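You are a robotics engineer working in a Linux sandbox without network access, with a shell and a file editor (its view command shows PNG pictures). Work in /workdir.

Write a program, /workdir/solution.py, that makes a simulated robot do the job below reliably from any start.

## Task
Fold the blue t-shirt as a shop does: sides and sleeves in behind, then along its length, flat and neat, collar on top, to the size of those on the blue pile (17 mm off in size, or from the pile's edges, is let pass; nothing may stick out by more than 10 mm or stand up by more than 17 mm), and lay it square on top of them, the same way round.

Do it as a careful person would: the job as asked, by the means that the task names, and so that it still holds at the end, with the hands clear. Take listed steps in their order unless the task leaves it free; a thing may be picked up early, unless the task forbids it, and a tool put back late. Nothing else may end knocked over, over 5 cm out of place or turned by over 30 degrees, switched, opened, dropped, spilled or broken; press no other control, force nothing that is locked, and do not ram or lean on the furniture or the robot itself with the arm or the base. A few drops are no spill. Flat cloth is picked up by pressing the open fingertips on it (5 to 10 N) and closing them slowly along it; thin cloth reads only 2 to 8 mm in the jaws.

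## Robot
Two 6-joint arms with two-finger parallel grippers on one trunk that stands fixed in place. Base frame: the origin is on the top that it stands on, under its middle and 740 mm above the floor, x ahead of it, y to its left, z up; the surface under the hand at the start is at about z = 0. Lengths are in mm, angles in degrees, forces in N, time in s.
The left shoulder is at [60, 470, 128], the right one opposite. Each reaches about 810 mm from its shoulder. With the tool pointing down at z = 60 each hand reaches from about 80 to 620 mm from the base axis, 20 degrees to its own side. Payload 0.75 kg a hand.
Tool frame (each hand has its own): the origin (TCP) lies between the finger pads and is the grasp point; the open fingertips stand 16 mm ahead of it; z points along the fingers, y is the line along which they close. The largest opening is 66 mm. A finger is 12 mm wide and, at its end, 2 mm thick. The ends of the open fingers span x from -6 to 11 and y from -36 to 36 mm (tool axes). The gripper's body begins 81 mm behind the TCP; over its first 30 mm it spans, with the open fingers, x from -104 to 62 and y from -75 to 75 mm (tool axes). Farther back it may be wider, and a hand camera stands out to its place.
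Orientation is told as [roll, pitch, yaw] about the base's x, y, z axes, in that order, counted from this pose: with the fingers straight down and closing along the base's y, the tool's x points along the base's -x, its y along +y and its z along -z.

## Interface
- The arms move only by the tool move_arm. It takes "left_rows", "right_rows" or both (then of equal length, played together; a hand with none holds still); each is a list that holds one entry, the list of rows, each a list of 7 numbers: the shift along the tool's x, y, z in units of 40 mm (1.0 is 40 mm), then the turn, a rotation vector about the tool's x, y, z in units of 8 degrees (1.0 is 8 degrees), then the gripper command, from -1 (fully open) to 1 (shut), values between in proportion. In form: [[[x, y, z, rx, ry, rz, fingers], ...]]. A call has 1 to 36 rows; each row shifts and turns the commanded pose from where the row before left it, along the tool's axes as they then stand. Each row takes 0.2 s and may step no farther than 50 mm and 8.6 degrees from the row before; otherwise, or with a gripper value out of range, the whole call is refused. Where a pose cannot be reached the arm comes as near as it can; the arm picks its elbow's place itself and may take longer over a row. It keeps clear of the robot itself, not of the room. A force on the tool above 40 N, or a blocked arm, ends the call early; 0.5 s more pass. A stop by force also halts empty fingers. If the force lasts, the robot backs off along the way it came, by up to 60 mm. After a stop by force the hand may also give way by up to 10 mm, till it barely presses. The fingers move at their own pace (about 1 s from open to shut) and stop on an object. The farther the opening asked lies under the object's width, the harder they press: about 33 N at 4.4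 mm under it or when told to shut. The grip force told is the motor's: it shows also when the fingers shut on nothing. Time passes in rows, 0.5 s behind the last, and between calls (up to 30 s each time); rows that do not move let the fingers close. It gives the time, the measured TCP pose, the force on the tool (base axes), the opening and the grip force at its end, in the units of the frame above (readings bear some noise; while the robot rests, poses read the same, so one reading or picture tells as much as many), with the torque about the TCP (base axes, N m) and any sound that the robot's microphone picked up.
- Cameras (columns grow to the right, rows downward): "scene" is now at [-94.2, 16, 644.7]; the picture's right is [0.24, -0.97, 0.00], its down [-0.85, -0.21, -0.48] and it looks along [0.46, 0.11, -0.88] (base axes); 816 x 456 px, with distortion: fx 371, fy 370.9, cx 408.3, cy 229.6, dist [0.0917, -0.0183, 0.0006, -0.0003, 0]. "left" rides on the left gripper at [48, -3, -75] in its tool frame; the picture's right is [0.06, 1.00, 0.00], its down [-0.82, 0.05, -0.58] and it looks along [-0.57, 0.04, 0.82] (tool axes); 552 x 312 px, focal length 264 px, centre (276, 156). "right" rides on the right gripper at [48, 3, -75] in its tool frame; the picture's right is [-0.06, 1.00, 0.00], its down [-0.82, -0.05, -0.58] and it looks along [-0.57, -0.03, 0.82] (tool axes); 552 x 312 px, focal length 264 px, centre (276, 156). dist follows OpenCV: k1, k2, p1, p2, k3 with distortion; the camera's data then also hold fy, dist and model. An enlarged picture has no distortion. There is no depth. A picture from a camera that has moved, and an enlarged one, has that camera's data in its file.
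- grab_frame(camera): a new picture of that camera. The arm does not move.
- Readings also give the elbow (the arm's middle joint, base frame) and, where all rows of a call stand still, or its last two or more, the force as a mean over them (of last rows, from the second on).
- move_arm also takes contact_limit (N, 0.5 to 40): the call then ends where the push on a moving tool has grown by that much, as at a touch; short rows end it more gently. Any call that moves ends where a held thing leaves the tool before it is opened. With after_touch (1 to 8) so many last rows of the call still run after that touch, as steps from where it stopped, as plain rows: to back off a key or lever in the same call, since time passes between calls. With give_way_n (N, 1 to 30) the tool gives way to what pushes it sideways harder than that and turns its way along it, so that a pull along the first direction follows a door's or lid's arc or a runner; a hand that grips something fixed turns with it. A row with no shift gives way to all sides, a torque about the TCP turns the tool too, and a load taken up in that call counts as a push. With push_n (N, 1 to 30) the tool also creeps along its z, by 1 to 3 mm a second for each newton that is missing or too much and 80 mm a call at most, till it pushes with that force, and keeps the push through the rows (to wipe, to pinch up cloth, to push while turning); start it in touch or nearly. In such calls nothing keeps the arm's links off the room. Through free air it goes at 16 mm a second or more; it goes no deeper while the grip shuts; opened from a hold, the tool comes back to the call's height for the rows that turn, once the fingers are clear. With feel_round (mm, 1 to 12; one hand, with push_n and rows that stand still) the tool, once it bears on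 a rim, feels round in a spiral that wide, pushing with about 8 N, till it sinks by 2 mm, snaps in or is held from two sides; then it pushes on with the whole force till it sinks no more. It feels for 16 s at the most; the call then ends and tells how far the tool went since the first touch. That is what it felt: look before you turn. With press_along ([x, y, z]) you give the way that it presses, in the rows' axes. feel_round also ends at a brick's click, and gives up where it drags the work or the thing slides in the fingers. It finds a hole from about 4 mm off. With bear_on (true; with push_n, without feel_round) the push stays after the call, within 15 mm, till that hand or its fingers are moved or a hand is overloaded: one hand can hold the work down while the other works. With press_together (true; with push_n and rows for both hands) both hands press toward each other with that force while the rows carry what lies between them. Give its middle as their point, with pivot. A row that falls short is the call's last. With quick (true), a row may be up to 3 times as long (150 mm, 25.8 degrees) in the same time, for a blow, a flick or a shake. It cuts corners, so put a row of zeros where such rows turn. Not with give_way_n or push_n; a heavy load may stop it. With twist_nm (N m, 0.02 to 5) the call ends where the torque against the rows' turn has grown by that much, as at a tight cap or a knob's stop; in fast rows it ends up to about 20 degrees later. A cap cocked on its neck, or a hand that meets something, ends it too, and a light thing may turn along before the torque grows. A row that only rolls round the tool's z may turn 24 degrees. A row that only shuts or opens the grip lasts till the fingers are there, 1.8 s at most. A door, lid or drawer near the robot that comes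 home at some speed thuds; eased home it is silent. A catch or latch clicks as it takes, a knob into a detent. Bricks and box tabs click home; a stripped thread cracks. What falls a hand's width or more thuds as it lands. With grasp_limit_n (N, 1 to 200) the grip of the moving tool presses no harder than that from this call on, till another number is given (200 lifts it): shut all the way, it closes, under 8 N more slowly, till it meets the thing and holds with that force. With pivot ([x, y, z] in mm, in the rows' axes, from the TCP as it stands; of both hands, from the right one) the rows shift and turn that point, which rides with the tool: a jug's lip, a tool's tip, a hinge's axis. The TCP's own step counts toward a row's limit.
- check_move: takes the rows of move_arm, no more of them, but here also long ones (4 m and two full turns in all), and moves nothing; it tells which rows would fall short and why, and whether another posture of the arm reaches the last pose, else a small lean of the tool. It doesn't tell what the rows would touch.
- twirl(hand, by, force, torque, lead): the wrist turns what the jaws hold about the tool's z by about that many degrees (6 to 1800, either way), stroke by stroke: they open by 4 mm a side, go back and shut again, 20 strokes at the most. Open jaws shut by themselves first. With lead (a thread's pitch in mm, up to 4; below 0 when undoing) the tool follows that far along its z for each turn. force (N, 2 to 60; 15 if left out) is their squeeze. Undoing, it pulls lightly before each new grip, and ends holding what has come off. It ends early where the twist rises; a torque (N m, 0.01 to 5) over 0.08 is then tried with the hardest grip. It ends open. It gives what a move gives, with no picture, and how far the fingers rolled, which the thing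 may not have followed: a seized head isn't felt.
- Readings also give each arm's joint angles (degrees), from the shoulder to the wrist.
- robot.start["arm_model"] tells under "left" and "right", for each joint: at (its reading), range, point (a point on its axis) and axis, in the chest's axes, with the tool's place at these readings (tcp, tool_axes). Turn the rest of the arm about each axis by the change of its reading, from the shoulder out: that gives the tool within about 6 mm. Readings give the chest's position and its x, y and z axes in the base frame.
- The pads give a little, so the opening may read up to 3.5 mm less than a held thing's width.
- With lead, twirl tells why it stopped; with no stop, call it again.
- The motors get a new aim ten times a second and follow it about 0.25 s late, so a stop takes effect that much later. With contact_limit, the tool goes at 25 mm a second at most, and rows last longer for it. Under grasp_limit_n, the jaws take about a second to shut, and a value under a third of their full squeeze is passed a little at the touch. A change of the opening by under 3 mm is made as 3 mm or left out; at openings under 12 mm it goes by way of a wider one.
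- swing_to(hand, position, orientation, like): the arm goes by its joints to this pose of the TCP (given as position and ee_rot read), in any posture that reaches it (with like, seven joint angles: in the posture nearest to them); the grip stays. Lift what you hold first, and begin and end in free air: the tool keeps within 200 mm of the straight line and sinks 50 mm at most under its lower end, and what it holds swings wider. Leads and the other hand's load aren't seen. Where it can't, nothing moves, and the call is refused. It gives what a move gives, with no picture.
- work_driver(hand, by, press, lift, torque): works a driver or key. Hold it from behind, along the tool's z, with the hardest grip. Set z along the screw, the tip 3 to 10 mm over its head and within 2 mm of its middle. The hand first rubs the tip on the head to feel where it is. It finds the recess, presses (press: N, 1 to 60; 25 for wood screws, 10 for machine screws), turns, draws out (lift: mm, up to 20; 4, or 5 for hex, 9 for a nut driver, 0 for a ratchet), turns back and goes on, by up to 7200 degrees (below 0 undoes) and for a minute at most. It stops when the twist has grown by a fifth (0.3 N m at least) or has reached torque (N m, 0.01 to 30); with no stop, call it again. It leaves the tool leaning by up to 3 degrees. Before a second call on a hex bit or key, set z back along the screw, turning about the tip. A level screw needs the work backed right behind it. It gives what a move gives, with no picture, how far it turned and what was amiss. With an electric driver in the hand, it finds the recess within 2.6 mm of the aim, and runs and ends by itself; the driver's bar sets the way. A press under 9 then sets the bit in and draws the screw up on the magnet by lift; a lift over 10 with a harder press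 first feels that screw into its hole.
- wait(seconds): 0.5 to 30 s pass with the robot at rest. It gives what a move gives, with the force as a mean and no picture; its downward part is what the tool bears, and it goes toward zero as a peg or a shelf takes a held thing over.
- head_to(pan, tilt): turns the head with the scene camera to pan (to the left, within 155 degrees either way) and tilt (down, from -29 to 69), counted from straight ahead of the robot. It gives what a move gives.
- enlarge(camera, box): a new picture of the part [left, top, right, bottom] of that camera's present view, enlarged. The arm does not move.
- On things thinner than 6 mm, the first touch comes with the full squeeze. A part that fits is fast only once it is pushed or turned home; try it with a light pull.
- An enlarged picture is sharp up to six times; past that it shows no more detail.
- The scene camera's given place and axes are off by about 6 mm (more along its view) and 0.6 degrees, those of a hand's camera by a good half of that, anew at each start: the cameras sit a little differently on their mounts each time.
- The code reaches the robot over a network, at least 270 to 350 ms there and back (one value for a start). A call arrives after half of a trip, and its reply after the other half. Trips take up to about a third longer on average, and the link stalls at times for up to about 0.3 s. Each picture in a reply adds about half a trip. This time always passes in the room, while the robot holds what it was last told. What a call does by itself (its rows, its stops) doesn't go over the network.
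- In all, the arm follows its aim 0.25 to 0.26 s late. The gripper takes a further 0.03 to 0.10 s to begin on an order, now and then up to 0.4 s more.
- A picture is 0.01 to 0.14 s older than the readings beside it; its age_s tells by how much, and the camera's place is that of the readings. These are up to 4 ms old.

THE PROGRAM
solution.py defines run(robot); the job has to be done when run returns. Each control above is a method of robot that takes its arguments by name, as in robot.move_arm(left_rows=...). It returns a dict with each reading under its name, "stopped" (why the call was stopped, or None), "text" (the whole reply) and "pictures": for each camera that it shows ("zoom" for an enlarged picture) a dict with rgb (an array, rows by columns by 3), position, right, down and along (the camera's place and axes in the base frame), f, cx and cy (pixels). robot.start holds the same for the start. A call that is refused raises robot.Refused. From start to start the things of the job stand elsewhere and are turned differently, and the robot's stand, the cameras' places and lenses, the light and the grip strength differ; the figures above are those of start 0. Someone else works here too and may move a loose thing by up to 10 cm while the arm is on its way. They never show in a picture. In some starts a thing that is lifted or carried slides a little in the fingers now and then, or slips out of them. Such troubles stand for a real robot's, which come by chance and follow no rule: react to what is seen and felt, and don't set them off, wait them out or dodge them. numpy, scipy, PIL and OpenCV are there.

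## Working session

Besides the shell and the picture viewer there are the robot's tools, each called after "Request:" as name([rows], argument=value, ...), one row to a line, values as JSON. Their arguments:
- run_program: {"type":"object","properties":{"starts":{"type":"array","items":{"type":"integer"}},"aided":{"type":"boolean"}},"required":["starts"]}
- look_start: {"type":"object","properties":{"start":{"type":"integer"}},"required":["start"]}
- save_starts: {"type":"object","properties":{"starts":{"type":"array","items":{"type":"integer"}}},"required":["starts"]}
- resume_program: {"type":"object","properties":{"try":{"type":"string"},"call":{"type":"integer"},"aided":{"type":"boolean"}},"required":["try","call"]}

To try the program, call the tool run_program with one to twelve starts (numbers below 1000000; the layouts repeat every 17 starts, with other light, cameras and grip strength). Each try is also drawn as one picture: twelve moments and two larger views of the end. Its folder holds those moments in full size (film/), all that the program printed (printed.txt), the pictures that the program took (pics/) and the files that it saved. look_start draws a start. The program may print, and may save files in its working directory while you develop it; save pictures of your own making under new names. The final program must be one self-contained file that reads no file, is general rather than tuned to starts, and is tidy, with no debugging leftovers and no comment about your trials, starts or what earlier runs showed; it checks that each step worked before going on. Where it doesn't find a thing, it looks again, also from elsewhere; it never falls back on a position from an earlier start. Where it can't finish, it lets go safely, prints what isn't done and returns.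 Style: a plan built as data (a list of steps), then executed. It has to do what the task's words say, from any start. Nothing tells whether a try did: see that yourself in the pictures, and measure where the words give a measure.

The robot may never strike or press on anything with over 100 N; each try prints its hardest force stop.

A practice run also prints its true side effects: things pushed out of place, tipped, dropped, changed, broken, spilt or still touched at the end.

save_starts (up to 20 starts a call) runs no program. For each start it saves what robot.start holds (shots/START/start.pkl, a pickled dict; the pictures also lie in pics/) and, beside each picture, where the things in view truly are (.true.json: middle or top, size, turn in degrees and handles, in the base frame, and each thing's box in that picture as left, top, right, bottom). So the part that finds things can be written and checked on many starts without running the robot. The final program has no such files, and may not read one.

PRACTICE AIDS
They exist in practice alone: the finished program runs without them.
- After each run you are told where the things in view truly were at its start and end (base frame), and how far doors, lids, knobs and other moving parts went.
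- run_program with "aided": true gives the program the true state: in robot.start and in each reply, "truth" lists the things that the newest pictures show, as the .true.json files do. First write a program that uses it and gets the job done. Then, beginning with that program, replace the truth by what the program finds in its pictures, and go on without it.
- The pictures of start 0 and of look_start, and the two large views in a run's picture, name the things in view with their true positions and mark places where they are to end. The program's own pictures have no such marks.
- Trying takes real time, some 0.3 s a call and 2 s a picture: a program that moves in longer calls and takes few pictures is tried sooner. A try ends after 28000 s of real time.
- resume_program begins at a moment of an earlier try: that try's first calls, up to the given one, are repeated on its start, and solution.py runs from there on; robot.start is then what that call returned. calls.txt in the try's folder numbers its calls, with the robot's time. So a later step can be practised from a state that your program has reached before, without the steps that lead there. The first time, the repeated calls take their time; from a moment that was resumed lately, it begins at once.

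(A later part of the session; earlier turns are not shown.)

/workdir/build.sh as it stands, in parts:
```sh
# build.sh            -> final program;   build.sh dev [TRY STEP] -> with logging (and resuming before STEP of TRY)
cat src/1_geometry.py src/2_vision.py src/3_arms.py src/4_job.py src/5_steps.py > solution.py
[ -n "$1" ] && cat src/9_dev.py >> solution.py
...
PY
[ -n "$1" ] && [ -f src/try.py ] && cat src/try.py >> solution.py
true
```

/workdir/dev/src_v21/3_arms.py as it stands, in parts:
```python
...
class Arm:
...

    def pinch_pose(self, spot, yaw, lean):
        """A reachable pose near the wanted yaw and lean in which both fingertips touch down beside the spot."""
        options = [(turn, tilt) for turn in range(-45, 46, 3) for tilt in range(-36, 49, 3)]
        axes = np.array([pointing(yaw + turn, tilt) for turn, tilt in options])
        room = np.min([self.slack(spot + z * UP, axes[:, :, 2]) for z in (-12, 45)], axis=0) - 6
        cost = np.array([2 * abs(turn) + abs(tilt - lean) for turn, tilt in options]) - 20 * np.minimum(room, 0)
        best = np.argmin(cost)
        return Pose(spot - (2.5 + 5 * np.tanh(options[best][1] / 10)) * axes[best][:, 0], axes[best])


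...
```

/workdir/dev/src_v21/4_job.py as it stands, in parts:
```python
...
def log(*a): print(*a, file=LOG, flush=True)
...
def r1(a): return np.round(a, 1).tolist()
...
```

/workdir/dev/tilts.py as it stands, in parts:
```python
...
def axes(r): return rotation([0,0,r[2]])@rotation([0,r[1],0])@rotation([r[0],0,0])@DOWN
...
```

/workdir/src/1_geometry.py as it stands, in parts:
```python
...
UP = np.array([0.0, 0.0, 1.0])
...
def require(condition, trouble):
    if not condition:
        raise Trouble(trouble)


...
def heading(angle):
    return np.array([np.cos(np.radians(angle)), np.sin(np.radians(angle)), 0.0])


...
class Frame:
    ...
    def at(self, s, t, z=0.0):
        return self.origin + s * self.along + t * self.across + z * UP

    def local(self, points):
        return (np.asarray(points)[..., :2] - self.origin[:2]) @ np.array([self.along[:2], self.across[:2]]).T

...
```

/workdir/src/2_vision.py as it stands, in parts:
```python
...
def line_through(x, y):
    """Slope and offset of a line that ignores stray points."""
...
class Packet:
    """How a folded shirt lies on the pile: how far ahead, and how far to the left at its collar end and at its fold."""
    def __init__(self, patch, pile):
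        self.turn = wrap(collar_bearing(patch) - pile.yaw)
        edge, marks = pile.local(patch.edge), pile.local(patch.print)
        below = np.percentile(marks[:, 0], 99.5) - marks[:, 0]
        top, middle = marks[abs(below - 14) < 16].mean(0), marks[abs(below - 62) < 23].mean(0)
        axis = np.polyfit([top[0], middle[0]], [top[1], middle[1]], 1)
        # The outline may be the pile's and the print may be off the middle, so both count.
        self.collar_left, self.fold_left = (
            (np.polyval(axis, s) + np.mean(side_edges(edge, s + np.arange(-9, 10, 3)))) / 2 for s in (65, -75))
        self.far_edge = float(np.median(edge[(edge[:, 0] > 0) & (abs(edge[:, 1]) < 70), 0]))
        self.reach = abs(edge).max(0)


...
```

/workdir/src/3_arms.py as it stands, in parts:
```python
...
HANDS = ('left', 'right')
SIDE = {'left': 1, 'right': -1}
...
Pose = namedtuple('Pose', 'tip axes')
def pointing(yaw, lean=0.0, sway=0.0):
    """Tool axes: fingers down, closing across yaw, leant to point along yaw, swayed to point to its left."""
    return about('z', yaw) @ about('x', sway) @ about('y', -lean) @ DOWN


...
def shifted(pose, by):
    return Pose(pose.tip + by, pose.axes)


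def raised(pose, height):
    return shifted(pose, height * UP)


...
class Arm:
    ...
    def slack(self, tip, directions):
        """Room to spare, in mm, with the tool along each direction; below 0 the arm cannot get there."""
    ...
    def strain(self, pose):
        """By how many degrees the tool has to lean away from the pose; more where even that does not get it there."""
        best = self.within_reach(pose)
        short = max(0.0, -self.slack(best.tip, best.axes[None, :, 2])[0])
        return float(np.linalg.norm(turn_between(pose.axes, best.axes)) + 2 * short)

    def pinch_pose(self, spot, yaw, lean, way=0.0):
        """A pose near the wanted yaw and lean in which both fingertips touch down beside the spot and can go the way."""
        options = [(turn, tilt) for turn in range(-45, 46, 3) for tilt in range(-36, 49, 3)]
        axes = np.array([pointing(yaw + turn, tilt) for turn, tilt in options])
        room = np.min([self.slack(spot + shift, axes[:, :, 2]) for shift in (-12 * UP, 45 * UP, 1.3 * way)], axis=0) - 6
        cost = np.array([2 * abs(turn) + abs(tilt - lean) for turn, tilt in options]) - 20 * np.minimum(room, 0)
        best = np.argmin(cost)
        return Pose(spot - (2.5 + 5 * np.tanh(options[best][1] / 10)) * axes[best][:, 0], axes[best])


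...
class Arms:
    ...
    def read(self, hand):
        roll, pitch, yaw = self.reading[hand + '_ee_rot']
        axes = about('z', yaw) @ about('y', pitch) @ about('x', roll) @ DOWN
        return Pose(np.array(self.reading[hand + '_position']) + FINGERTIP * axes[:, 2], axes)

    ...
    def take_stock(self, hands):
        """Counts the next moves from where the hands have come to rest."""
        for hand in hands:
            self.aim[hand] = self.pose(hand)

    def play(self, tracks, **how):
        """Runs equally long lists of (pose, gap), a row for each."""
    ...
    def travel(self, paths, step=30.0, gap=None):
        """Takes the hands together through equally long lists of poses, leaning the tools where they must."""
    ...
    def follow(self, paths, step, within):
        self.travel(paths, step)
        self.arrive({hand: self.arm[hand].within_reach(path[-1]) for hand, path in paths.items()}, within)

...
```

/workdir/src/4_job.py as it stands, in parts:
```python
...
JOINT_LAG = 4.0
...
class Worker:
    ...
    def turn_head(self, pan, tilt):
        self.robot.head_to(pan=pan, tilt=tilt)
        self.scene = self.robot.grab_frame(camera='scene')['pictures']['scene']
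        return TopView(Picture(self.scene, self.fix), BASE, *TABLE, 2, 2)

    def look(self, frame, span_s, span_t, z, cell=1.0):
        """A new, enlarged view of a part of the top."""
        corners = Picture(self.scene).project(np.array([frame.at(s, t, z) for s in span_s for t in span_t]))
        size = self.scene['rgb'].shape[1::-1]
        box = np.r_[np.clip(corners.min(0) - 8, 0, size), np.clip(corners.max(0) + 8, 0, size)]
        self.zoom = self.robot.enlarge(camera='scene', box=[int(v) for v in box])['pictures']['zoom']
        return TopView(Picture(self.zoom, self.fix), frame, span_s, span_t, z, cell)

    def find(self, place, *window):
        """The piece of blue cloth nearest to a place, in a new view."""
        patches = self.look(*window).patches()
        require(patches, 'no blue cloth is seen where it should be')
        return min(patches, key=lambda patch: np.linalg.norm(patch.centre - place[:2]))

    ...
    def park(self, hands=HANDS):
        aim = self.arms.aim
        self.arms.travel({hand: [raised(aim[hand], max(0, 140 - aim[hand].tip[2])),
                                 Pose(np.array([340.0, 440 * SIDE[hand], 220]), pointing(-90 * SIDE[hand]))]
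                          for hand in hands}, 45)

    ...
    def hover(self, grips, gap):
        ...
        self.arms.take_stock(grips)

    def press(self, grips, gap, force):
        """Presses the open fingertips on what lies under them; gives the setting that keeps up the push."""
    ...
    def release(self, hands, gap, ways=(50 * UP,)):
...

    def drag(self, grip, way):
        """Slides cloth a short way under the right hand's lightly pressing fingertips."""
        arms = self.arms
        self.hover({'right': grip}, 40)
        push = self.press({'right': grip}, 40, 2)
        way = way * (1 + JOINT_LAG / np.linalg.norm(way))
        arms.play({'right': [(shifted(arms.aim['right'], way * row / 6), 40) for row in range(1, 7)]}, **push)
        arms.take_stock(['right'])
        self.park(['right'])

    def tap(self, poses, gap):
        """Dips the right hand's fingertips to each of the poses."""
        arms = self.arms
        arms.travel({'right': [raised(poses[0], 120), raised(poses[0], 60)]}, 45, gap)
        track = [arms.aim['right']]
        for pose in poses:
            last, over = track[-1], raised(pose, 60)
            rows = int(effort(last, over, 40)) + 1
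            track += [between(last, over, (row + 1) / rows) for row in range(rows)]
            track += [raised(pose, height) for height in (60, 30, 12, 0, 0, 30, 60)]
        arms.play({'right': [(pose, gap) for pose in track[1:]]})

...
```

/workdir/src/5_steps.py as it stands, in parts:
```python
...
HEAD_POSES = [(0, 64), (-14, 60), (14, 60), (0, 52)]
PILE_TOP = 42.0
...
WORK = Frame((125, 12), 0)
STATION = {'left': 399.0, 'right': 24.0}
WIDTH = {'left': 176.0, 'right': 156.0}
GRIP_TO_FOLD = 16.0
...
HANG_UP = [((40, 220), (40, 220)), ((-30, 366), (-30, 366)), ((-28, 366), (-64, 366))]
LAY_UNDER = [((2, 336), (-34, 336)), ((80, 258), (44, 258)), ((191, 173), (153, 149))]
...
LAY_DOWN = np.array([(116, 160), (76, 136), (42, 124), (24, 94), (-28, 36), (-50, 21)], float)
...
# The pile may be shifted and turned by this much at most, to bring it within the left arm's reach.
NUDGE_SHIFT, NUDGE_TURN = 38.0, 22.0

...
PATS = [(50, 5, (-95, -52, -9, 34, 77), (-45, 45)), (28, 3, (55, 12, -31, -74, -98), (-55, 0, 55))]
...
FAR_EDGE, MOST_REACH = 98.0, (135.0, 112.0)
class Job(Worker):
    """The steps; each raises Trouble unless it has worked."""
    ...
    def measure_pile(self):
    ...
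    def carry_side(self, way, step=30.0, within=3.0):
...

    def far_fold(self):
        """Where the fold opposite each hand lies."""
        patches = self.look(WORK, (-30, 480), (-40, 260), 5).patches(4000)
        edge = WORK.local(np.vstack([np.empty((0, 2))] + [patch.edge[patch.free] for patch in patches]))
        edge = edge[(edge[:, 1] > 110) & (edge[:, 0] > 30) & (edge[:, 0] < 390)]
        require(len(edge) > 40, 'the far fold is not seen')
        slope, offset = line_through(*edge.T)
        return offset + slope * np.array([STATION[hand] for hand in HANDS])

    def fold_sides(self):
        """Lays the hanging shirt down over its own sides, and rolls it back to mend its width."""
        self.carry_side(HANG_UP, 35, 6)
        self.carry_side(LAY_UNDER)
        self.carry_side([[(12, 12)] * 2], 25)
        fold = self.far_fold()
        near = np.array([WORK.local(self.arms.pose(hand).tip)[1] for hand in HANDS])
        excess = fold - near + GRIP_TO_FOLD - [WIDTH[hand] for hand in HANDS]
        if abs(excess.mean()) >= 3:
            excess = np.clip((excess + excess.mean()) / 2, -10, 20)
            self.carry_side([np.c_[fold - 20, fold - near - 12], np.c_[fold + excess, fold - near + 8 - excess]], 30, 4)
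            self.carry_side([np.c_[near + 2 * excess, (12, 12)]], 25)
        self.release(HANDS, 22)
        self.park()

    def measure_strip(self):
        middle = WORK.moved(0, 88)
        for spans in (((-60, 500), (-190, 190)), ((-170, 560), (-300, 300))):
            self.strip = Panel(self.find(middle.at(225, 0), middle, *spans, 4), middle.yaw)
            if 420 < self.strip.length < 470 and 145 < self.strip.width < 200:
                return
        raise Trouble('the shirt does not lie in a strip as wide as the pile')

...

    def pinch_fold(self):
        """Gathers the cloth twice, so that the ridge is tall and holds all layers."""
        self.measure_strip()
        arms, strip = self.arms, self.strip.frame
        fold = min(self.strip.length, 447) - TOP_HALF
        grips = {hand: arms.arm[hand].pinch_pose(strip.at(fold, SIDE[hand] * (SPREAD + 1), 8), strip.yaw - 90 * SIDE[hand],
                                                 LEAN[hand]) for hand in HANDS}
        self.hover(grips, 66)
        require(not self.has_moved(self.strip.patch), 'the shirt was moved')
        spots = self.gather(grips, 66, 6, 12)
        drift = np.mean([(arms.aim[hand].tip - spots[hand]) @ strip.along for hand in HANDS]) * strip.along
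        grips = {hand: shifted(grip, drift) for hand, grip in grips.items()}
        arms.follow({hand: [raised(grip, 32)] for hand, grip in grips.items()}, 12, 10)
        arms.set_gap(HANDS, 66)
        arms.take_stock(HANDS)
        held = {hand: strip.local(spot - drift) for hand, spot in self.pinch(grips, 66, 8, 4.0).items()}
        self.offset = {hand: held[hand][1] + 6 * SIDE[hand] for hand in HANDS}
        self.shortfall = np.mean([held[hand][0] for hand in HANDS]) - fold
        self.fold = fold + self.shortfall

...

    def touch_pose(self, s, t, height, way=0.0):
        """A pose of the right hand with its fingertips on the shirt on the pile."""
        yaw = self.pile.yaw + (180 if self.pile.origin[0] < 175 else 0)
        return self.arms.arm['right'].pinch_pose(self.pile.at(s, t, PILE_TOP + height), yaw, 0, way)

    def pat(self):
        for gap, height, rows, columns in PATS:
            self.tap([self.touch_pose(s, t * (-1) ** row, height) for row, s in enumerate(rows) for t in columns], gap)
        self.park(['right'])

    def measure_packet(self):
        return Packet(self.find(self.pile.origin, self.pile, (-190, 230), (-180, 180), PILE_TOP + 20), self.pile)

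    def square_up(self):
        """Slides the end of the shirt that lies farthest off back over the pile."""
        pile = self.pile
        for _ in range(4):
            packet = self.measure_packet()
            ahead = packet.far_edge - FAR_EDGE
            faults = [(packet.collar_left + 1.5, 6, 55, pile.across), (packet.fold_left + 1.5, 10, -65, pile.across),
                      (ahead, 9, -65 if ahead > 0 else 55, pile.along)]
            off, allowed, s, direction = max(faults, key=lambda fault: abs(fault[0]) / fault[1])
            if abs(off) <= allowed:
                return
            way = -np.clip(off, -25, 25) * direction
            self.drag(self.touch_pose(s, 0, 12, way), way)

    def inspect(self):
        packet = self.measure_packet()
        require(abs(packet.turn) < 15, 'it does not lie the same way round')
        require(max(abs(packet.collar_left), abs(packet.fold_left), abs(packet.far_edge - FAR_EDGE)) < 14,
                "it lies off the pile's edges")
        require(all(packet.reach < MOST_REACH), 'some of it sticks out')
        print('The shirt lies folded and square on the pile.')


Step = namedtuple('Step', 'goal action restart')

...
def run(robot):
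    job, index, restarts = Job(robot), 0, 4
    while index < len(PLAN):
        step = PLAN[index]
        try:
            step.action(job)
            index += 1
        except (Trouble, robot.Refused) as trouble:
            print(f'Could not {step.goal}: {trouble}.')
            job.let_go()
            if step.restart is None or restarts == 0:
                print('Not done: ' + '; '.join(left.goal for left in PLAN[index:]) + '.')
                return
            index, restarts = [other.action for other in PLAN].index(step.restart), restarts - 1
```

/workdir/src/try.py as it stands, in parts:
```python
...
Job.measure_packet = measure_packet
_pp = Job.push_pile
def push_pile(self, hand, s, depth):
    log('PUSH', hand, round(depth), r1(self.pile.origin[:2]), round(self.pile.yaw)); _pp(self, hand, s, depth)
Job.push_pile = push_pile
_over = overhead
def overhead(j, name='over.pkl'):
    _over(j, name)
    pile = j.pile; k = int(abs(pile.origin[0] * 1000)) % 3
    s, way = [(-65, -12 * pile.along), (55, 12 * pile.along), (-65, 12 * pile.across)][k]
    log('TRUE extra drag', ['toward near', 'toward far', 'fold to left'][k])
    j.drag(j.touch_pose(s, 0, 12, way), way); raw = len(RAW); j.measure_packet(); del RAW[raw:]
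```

```bash
cd /workdir; python3 - <<'EOF'
p='src/2_vision.py'; s=open(p).read()
s=s.replace('''        top, middle = marks[abs(below - 14) < 16].mean(0), marks[abs(below - 62) < 23].mean(0)
        axis = np.polyfit([top[0], middle[0]], [top[1], middle[1]], 1)
''','''        top, middle = marks[abs(below - 14) < 16], marks[abs(below - 62) < 23]
        require(len(top) and len(middle), 'the print is not seen whole')
        axis = np.polyfit(*np.transpose([top.mean(0), middle.mean(0)]), 1)
''')
open(p,'w').write(s)

p='src/3_arms.py'; s=open(p).read()
s=s.replace('''    def pinch_pose(self, spot, yaw, lean, way=0.0):
        """A pose near the wanted yaw and lean in which both fingertips touch down beside the spot and can go the way."""
''','''    def pinch_pose(self, spot, yaw, lean):
        """A reachable pose near the wanted yaw and lean in which both fingertips touch down beside the spot."""
''').replace("room = np.min([self.slack(spot + shift, axes[:, :, 2]) for shift in (-12 * UP, 45 * UP, 1.3 * way)], axis=0) - 6",
"room = np.min([self.slack(spot + z * UP, axes[:, :, 2]) for z in (-12, 45)], axis=0) - 6")
open(p,'w').write(s)

p='src/4_job.py'; s=open(p).read()
a=s.index("    def drag("); b=s.index("    def tap(")
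s=s[:a]+'''    def drag(self, spot, yaw, distance):
        """Slides cloth along yaw under the right hand's fingertips; they go edge first, so as not to hook into it."""
        arms = self.arms
        grip = {'right': arms.arm['right'].pinch_pose(spot, yaw, 0)}
        self.hover(grip, 40)
        push = self.press(grip, 40, 2)
        way = (distance + np.sign(distance) * JOINT_LAG) * heading(yaw)
        arms.play({'right': [(shifted(arms.aim['right'], way * row / 6), 40) for row in range(1, 7)]}, **push)
        arms.take_stock(grip)
        arms.travel({'right': [raised(arms.aim['right'], 50)]}, 20)
        self.park(grip)

'''+s[b:]
open(p,'w').write(s)

p='src/5_steps.py'; s=open(p).read()
a=s.index("    def far_fold"); b=s.index("    def measure_strip")
s=s[:a]+'''    def far_fold(self):
        """Where the fold opposite each hand lies, and where it lies at the shoulder."""
        patches = self.look(WORK, (-30, 480), (-40, 260), 5).patches(4000)
        edge = WORK.local(np.vstack([np.empty((0, 2))] + [patch.edge[patch.free] for patch in patches]))
        edge = edge[(edge[:, 1] > 110) & (edge[:, 0] > 30) & (edge[:, 0] < 406)]
        slope, offset = line_through(*edge[edge[:, 0] < 390].T)
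        return offset + slope * np.array([STATION[hand] for hand in HANDS]), edge[edge[:, 0] > 394, 1].max(initial=0)

    def lay_over_sides(self, higher):
        self.carry_side(HANG_UP, 35, 6)
        self.carry_side(LAY_UNDER + np.array([(0, higher), (0, 0)]))
        self.carry_side([[(12, 12)] * 2], 25)
        return np.array([WORK.local(self.arms.pose(hand).tip)[1] for hand in HANDS])

    def fold_sides(self):
        """Lays the hanging shirt down over its own sides, anew if a shoulder rolls under, and mends its width."""
        for higher in (0, 10, 10):
            near = self.lay_over_sides(higher)
            fold, shoulder = self.far_fold()
            if shoulder - near[0] + GRIP_TO_FOLD > WIDTH['left'] - 10:
                break
        excess = fold - near + GRIP_TO_FOLD - [WIDTH[hand] for hand in HANDS]
        if excess.mean() >= 3 or excess.mean() <= -3:
            excess = np.clip((excess + excess.mean()) / 2, -10, 20)
            self.carry_side([np.c_[fold - 20, fold - near - 12], np.c_[fold + excess, fold - near + 8 - excess]], 30, 4)
            self.carry_side([np.c_[near + 2 * excess, (12, 12)]], 25)
        self.release(HANDS, 22)
        self.park()

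'''.replace("excess.mean() >= 3 or excess.mean() <= -3","abs(excess.mean()) >= 3")+s[b:]

a=s.index("    def push_pile"); b=s.index("    def pinch_fold")
s=s[:a]+'''    def push_pile(self, hand, s, slant, depth):
        """Pushes at the hand's own side of the pile, inward by depth and toward the collar by slant times that."""
        side = SIDE[hand]
        way = [Pose(self.pile.at(s + slant * inward, side * (97 - inward), z), pointing(self.pile.yaw - 90 * side, 15))
               for inward, z in ((-37, 140), (-37, 40), (-37, 10), (depth, 10))]
        self.arms.travel({hand: way[:1]}, 45, 0)
        for pose in way[1:]:
            self.arms.follow({hand: [pose]}, 10, 3)
        self.arms.travel({hand: [way[2], way[0]]}, 20)
        self.park([hand])

    def nudge_pile(self):
        """Turns the pile a little if the left arm cannot get to its far edge, or not along to its near one."""
        self.measure_pile()
        self.home = self.home or self.pile
        for _ in range(4):
            spent = max(np.linalg.norm(self.pile.origin - self.home.origin) / NUDGE_SHIFT,
                        abs(self.pile.yaw - self.home.yaw) / NUDGE_TURN)
            depth = min(22.0, 36 * (1 - spent))
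            if depth > 6 and self.strain(*LAY_DOWN[0]) > 36:
                self.push_pile('right', 76, 0.0, depth)
            elif depth > 6 and self.strain(*LAY_DOWN[-1]) > 60:
                self.push_pile('left', 70, 0.8, 0.8 * depth)
            else:
                break
            self.measure_pile()
        require(self.strain(*LAY_DOWN[0]) < 70, 'the pile lies out of reach')

'''+s[b:]
s=s.replace("NUDGE_SHIFT, NUDGE_TURN = 38.0, 22.0","NUDGE_SHIFT, NUDGE_TURN = 36.0, 22.0")

a=s.index("    def touch_pose"); b=s.index("Step = namedtuple")
s=s[:a]+'''    def pat(self):
        pile, arm = self.pile, self.arms.arm['right']
        yaw = pile.yaw + (180 if pile.origin[0] < 175 else 0)
        for gap, height, rows, columns in PATS:
            spots = [pile.at(s, t * (-1) ** row, PILE_TOP + height) for row, s in enumerate(rows) for t in columns]
            self.tap([arm.pinch_pose(spot, yaw, 0) for spot in spots], gap)
        self.park(['right'])

    def measure_packet(self):
        return Packet(self.find(self.pile.origin, self.pile, (-190, 230), (-180, 180), PILE_TOP + 20), self.pile)

    def square_up(self):
        """Slides the collar end back over the pile if it has strayed to a side."""
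        for _ in range(2):
            off = self.measure_packet().collar_left + 1.5
            if abs(off) <= 11:
                return
            self.drag(self.pile.at(55, 0, PILE_TOP + 12), self.pile.yaw + 90, -np.clip(off, -22, 22))

    def inspect(self):
        packet = self.measure_packet()
        require(len(self.turn_head(*HEAD_POSES[0]).patches()) == 1, 'it does not lie on the pile')
        require(abs(packet.turn) < 12, 'it lies turned')
        require(max(abs(packet.collar_left), abs(packet.fold_left), abs(packet.far_edge - FAR_EDGE)) < 15,
                "it lies off the pile's edges")
        require(all(packet.reach < MOST_REACH), 'some of it sticks out')
        print('The shirt lies folded and square on the pile.')


'''+s[b:]
s=s.replace("except (Trouble, robot.Refused) as trouble:","except (Trouble, ValueError, robot.Refused) as trouble:")
open(p,'w').write(s)

p='src/try.py'; s=open(p).read()
s=s[:s.index("_pp = Job.push_pile")]+'''_pp = Job.push_pile
def push_pile(self, hand, s, slant, depth):
    log('PUSH', hand, round(depth), r1(self.pile.origin[:2]), round(self.pile.yaw), round(self.strain(*LAY_DOWN[0])), round(self.strain(*LAY_DOWN[-1]))); _pp(self, hand, s, slant, depth)
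Job.push_pile = push_pile
_ff = Job.far_fold; FORCE = [1]
def far_fold(self):
    fold, shoulder = _ff(self); log('FOLD', r1(fold), r1(shoulder), r1([WORK.local(self.arms.pose(hand).tip)[1] for hand in HANDS]))
    if FORCE and FORCE.pop(): return fold, 0
    return fold, shoulder
Job.far_fold = far_fold
_over = overhead
def overhead(j, name='over.pkl'):
    _over(j, name); raw = len(RAW); sign = 1 if int(abs(j.pile.origin[0] * 1000)) % 2 else -1
    try:
        for d in (14 * sign, -14 * sign):
            log('TRUE extra drag', d); j.drag(j.pile.at(55, 0, PILE_TOP + 12), j.pile.yaw + 90, d); j.measure_packet()
    except Trouble as e: log('TRUE trouble', e)
    del RAW[raw:]
'''
open(p,'w').write(s)
EOF
sh build.sh dev; python3 dev/dry.py 0 16 14 3 5 2>&1 | cut -c1-170 | grep -v "right 2[0-9]" | tail -30; grep "PUSH\|FOLD" /tmp/log.txt
```

```text
===== 0
Could not see that it lies square and neat: it does not lie on the pile.
Not done: see that it lies square and neat.
===== 16
Could not see that it lies square and neat: it does not lie on the pile.
Not done: see that it lies square and neat.
===== 14
Could not see that it lies square and neat: it does not lie on the pile.
Not done: see that it lies square and neat.
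===== 3
Could not see that it lies square and neat: it does not lie on the pile.
Not done: see that it lies square and neat.
===== 5
Could not see that it lies square and neat: it does not lie on the pile.
Not done: see that it lies square and neat.
FOLD [169.7, 170.1] 170.0 [12.0, 12.0]
FOLD [169.7, 170.1] 170.0 [12.1, 12.0]
FOLD [169.4, 170.1] 170.0 [12.1, 11.9]
PUSH left 18 [70.3, -219.9] 18 18 108
PUSH left 18 [70.3, -219.9] 18 18 108
PUSH left 18 [70.3, -219.9] 18 18 108
PUSH left 18 [70.3, -219.9] 18 18 108
FOLD [170.0, 170.0] 170.0 [12.1, 12.1]
FOLD [170.0, 170.1] 170.0 [12.0, 12.0]
FOLD [170.6, 170.3] 171.0 [11.9, 12.0]
```

```bash
cd /workdir; ls; wc -l src/*; ls runs | tail -15
```

```text
build.sh
dev
pics
runs
shots
solution.py
src
start0
  102 src/1_geometry.py
  207 src/2_vision.py
  236 src/3_arms.py
  155 src/4_job.py
  289 src/5_steps.py
   68 src/9_dev.py
   32 src/try.py
 1089 total
031_start151
031_start152
031_start169
032_start136
032_start138
032_start139
032_start141
032_start142
032_start145
032_start148
032_start149
032_start150
032_start151
032_start152
032_start169
```

```bash
cd /workdir; cat src/1_geometry.py src/2_vision.py
```

```text
from collections import namedtuple
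from contextlib import suppress

import cv2
import numpy as np
from scipy.spatial import cKDTree

UP = np.array([0.0, 0.0, 1.0])
LEVEL = np.array([1.0, 1.0, 0.0])


class Trouble(Exception):
    """A step has not worked."""


def require(condition, trouble):
    if not condition:
        raise Trouble(trouble)


# ---------------------------------------------------------------- geometry

def rotation(degrees):
    return cv2.Rodrigues(np.radians(np.asarray(degrees, float)))[0]


def about(axis, degrees):
    return rotation(np.eye(3)['xyz'.index(axis)] * degrees)


def turn_between(a, b):
    """The rotation vector, in a's own axes, that takes axes a to axes b."""
    return np.degrees(cv2.Rodrigues(a.T @ b)[0].ravel())


def heading(angle):
    return np.array([np.cos(np.radians(angle)), np.sin(np.radians(angle)), 0.0])


def bearing(vector):
    return float(np.degrees(np.arctan2(vector[1], vector[0])))


def wrap(angle):
    return (angle + 180) % 360 - 180


class Frame:
    """A place on the table: s runs toward the collar, t to its left."""

    def __init__(self, origin, yaw):
        self.origin = np.array([origin[0], origin[1], 0.0])
        self.yaw = float(wrap(yaw))
        self.along, self.across = heading(yaw), heading(yaw + 90)

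    def at(self, s, t, z=0.0):
        return self.origin + s * self.along + t * self.across + z * UP

    def local(self, points):
        return (np.asarray(points)[..., :2] - self.origin[:2]) @ np.array([self.along[:2], self.across[:2]]).T

    def moved(self, s=0.0, t=0.0, turn=0.0):
        return Frame(self.at(s, t), self.yaw + turn)


BASE = Frame((0, 0), 0)


class Outline:
    """A closed polygon that tells how far points lie off it."""

    def __init__(self, corners):
        points, normals = [], []
        for a, b in zip(corners, np.roll(corners, -1, axis=0)):
            length = max(np.linalg.norm(b - a), 1e-6)
            count = int(length / 2) + 1
            points.append(a + (np.arange(count)[:, None] + 0.5) / count * (b - a))
            normals.append(np.tile([a[1] - b[1], b[0] - a[0]], (count, 1)) / length)
        self.points, self.normals = np.vstack(points), np.vstack(normals)
        self.tree = cKDTree(self.points)

    def distance(self, points):
        return self.tree.query(points)[0]

    def fit(self, place, spread, noise=1.0, rounds=12, worth=40):
        """The numbers x, each about spread in size, for which the points place(x) lie on the outline.

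        All the points together count as much as worth independent ones."""
        spread = np.asarray(spread, float)
        x = np.zeros(len(spread))
        for tolerance in np.geomspace(20, 2, rounds):
            points = place(x * spread)
            distance, nearest = self.tree.query(points)
            normal = self.normals[nearest]
            weight = 1 / noise / np.hypot(1, distance / noise / tolerance) ** 2
            miss = ((points - self.points[nearest]) * normal).sum(1) * weight
            slope = np.array([((place((x + 0.01 * e) * spread) - points) * normal).sum(1) * weight / 0.01
                              for e in np.eye(len(x))])
            share = min(1.0, worth / len(points))
            x -= np.linalg.solve(share * slope @ slope.T + np.eye(len(x)), share * slope @ miss + x)
        return x * spread


# ---------------------------------------------------------------- vision

HALF_SHIRT = [(0, 167), (262, 167), (248, 204), (338, 258), (397, 165), (417, 120), (436, 68), (450, 54), (438, 30)]
SHIRT = np.array(HALF_SHIRT + [(434, 0)] + [(s, -t) for s, t in HALF_SHIRT[::-1]], float)


class Picture:
    """A picture with its camera; fix shifts and turns the camera, in its own axes."""

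    def __init__(self, data, fix=np.zeros(6)):
        self.data, self.rgb = data, np.ascontiguousarray(data['rgb'])
        axes = np.array([data['right'], data['down'], data['along']], float).T
        self.position = np.asarray(data['position'], float) + axes @ fix[:3]
        self.axes = axes @ rotation(fix[3:])
        self.focal = np.array([data['f'], data.get('fy') or data['f']], float)
        self.centre = np.array([data['cx'], data['cy']], float)

    def project(self, points):
        ray = (points - self.position) @ self.axes
        flat = ray[..., :2] / np.maximum(ray[..., 2:], 1e-3)
        if self.data.get('dist') is not None:
            k1, k2 = self.data['dist'][:2]
            r2 = np.minimum((flat ** 2).sum(-1, keepdims=True), 4.0)
            flat = flat * (1 + r2 * (k1 + r2 * k2))
        return self.centre + self.focal * flat

    def rays(self, pixels):
        """For a picture without distortion."""
        return np.c_[(pixels - self.centre) / self.focal, np.ones(len(pixels))] @ self.axes.T


def meet_plane(position, rays, z):
    return position[:2] + rays[:, :2] * (z - position[2]) / np.minimum(rays[:, 2:], -1e-3)


def grown(mask, pixels):
    size = 2 * max(1, int(round(pixels))) + 1
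    return cv2.dilate(mask.astype(np.uint8), np.ones((size, size), np.uint8)) > 0


def smooth(rgb, blur):
    return cv2.GaussianBlur(rgb.astype(np.float32), (0, 0), blur)


def blueness(rgb):
    return (rgb[..., 2] - rgb[..., 0]) / (rgb[..., 2] + rgb[..., 0] + 20)


def colours(rgb, blur=0.8):
    """Masks of blue cloth, of the cream print on it and of the wooden top."""
    rgb = smooth(rgb, blur)
    red, green, tint = rgb[..., 0], rgb[..., 1], blueness(rgb)
    deep = ~grown(tint < 0.1, 1)
    cloth = (tint > -0.08) & grown(deep, 3)
    wood = (tint < -0.2) & (green < 0.75 * red)
    level = np.median(green[deep]) if deep.any() else 255
    return cloth, (red > 1.25 * level) & (green > 0.85 * red), wood


class TopView:
    """A picture redrawn as seen from straight above a level plane; rows run along s, columns along t."""

    def __init__(self, picture, frame, span_s, span_t, z, cell):
        self.frame, self.cell, self.window = frame, cell, (frame, span_s, span_t, z, cell)
        self.s, self.t = np.arange(*span_s, cell), np.arange(*span_t, cell)
        pixels = picture.project(frame.at(self.s[:, None, None], self.t[None, :, None], z))
        self.rgb = cv2.remap(picture.rgb, pixels.astype(np.float32), None, cv2.INTER_LINEAR)
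        self.cloth, self.print, self.wood = colours(self.rgb)

    def points(self, rows, cols):
        return self.frame.at(self.s[0] + self.cell * rows[:, None], self.t[0] + self.cell * cols[:, None])[:, :2]

    def patches(self, least=12000):
        """The pieces of blue cloth, largest first."""
        mask = self.cloth | (self.print & grown(self.cloth, 12 / self.cell))
        mask = ~grown(~grown(mask, 1), 1)
        contours = cv2.findContours(mask.astype(np.uint8), cv2.RETR_EXTERNAL, cv2.CHAIN_APPROX_NONE)[0]
        found = [Patch(self, c) for c in contours if cv2.contourArea(c) * self.cell ** 2 > least]
        return sorted(found, key=lambda patch: -patch.area)


class Patch:
    """A piece of blue cloth: its points, those of its print, and its edge (free where wood lies beside it)."""

    def __init__(self, view, contour):
        mask = cv2.drawContours(np.zeros(view.cloth.shape, np.uint8), [contour], -1, 1, -1) > 0
        cols, rows = contour[:, 0].T
        self.window, self.inside = view.window, ~grown(~mask, 4 / view.cell)
        self.area = mask.sum() * view.cell ** 2
        self.body = view.points(*np.nonzero(mask))
        self.print = view.points(*np.nonzero(mask & view.print))
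        self.centre = self.body.mean(0)
        self.edge = view.points(rows, cols)
        self.free = grown(view.wood, 6 / view.cell)[rows, cols]
        cols, rows = cv2.approxPolyDP(contour, 1.0, True)[:, 0].T
        self.corners = view.points(rows, cols)


def fit_shape(points, shape, frame, rounds=12):
    """Moves frame till the points lie on shape; gives it and the mean miss."""
    middle = shape.points.mean(0)

    def moved(x):
        return frame.moved(*(middle + x[:2]), x[2]).moved(*-middle)

    found = moved(shape.fit(lambda x: moved(x).local(points), (60, 60, 20), rounds=rounds))
    return found, float(np.minimum(shape.distance(found.local(points)), 30).mean())


def fit_open_shirt(patch):
    shape, points = Outline(SHIRT), patch.edge[patch.free]
    tries = [fit_shape(points[::10], shape, Frame(patch.centre, yaw).moved(-227), 8) for yaw in range(0, 360, 30)]
    return fit_shape(points[::3], shape, min(tries, key=lambda fit: fit[1])[0])


def scene_fix(picture, patch, frame, z):
    """The shift and turn of the scene camera that give the open shirt its true shape."""
    edge = patch.edge[patch.free][::3]
    rays = (np.c_[edge, np.full(len(edge), z)] - picture.position) @ picture.axes

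    def place(fix):
        fixed = Picture(picture.data, fix)
        return frame.local(meet_plane(fixed.position, rays @ fixed.axes.T, z))

    return Outline(SHIRT).fit(place, (5, 5, 9, 0.6, 0.6, 0.6), noise=0.7)


def cloth_edge(rgb):
    """The places in a picture, finer than a pixel, where blue cloth meets the wooden top."""
    cloth, _, wood = colours(rgb, 1.0)
    level, near = blueness(smooth(rgb, 1.0)) + 0.03, (grown(wood, 3) & grown(cloth, 2))[:-1, :-1]
    found = []
    for step, beside in (((0, 1), level[1:, :-1]), ((1, 0), level[:-1, 1:])):
        rows, cols = np.nonzero(near & (level[:-1, :-1] * beside < 0))
        share = level[rows, cols] / (level[rows, cols] - beside[rows, cols])
        found.append(np.c_[cols, rows] + np.outer(share, step))
    return np.vstack(found)


def line_through(x, y):
    """Slope and offset of a line that ignores stray points."""
    require(len(x) > 5, 'too little of an edge is seen')
    weight = np.ones(len(x))
    for _ in range(6):
        slope, offset = np.polyfit(x, y, 1, w=weight)
        weight = 1 / np.hypot(1, (y - slope * x - offset) / 2)
    return float(slope), float(offset)


def side_edges(edge, stations):
    """The t of an outline's left and of its right side at each s of the stations."""
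    cuts = [edge[abs(edge[:, 0] - s) < 3, 1] for s in stations]
    require(cuts and all(len(cut) for cut in cuts), 'the cloth is shorter than it should be')
    return np.array([cut.max() for cut in cuts]), np.array([cut.min() for cut in cuts])


class Panel:
    """A shirt with its sides folded in. Its frame lies at the middle of the end without the collar."""

    def __init__(self, patch, yaw):
        frame = Frame(patch.centre, yaw)
        for _ in range(3):
            edge = frame.local(patch.edge)
            stations = np.arange(edge[:, 0].min() + 25, edge[:, 0].max() - 40, 6.0)
            left, right = side_edges(edge, stations)
            slope, offset = line_through(stations, (left + right) / 2)
            frame = frame.moved(0, offset, np.degrees(np.arctan(slope)))
        edge = frame.local(patch.edge)
        self.width = float(np.median(left - right))
        near = edge[(edge[:, 0] < 0) & (abs(edge[:, 1]) < 0.35 * self.width)]
        start = line_through(near[:, 1], near[:, 0])[1]
        self.patch, self.frame, self.length = patch, frame.moved(start), edge[:, 0].max() - start


class Packet:
    """How a folded shirt lies on the pile: how far ahead, and how far to the left at its collar end and at its fold."""

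    def __init__(self, patch, pile):
        self.turn = wrap(collar_bearing(patch) - pile.yaw)
        edge, marks = pile.local(patch.edge), pile.local(patch.print)
        below = np.percentile(marks[:, 0], 99.5) - marks[:, 0]
        top, middle = marks[abs(below - 14) < 16], marks[abs(below - 62) < 23]
        require(len(top) and len(middle), 'the print is not seen whole')
        axis = np.polyfit(*np.transpose([top.mean(0), middle.mean(0)]), 1)
        # The outline may be the pile's and the print may be off the middle, so both count.
        self.collar_left, self.fold_left = (
            (np.polyval(axis, s) + np.mean(side_edges(edge, s + np.arange(-9, 10, 3)))) / 2 for s in (65, -75))
        self.far_edge = float(np.median(edge[(edge[:, 0] > 0) & (abs(edge[:, 1]) < 70), 0]))
        self.reach = abs(edge).max(0)


def collar_bearing(patch):
    """The way from the lettering, which is the widest part of a shirt's print, up the print's line of symmetry."""
    require(len(patch.print) > 500, 'the print is not seen')
    spread = patch.print - patch.print.mean(0)
    yaws = np.arange(0, 180, 2)
    cells = set(map(tuple, np.round(spread / 4).astype(int)))
    mirrored = []
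    for yaw in yaws:
        across = heading(yaw + 90)[:2]
        image = spread[::7] - 2 * np.outer(spread[::7] @ across, across)
        mirrored.append(sum(cell in cells for cell in map(tuple, np.round(image / 4).astype(int))))
    yaw = yaws[np.argmax(mirrored)]
    s, t = Frame((0, 0), yaw).local(spread).T
    return float(yaw if np.median(s[abs(t) >= np.percentile(abs(t), 92)]) < 0 else yaw - 180)
```

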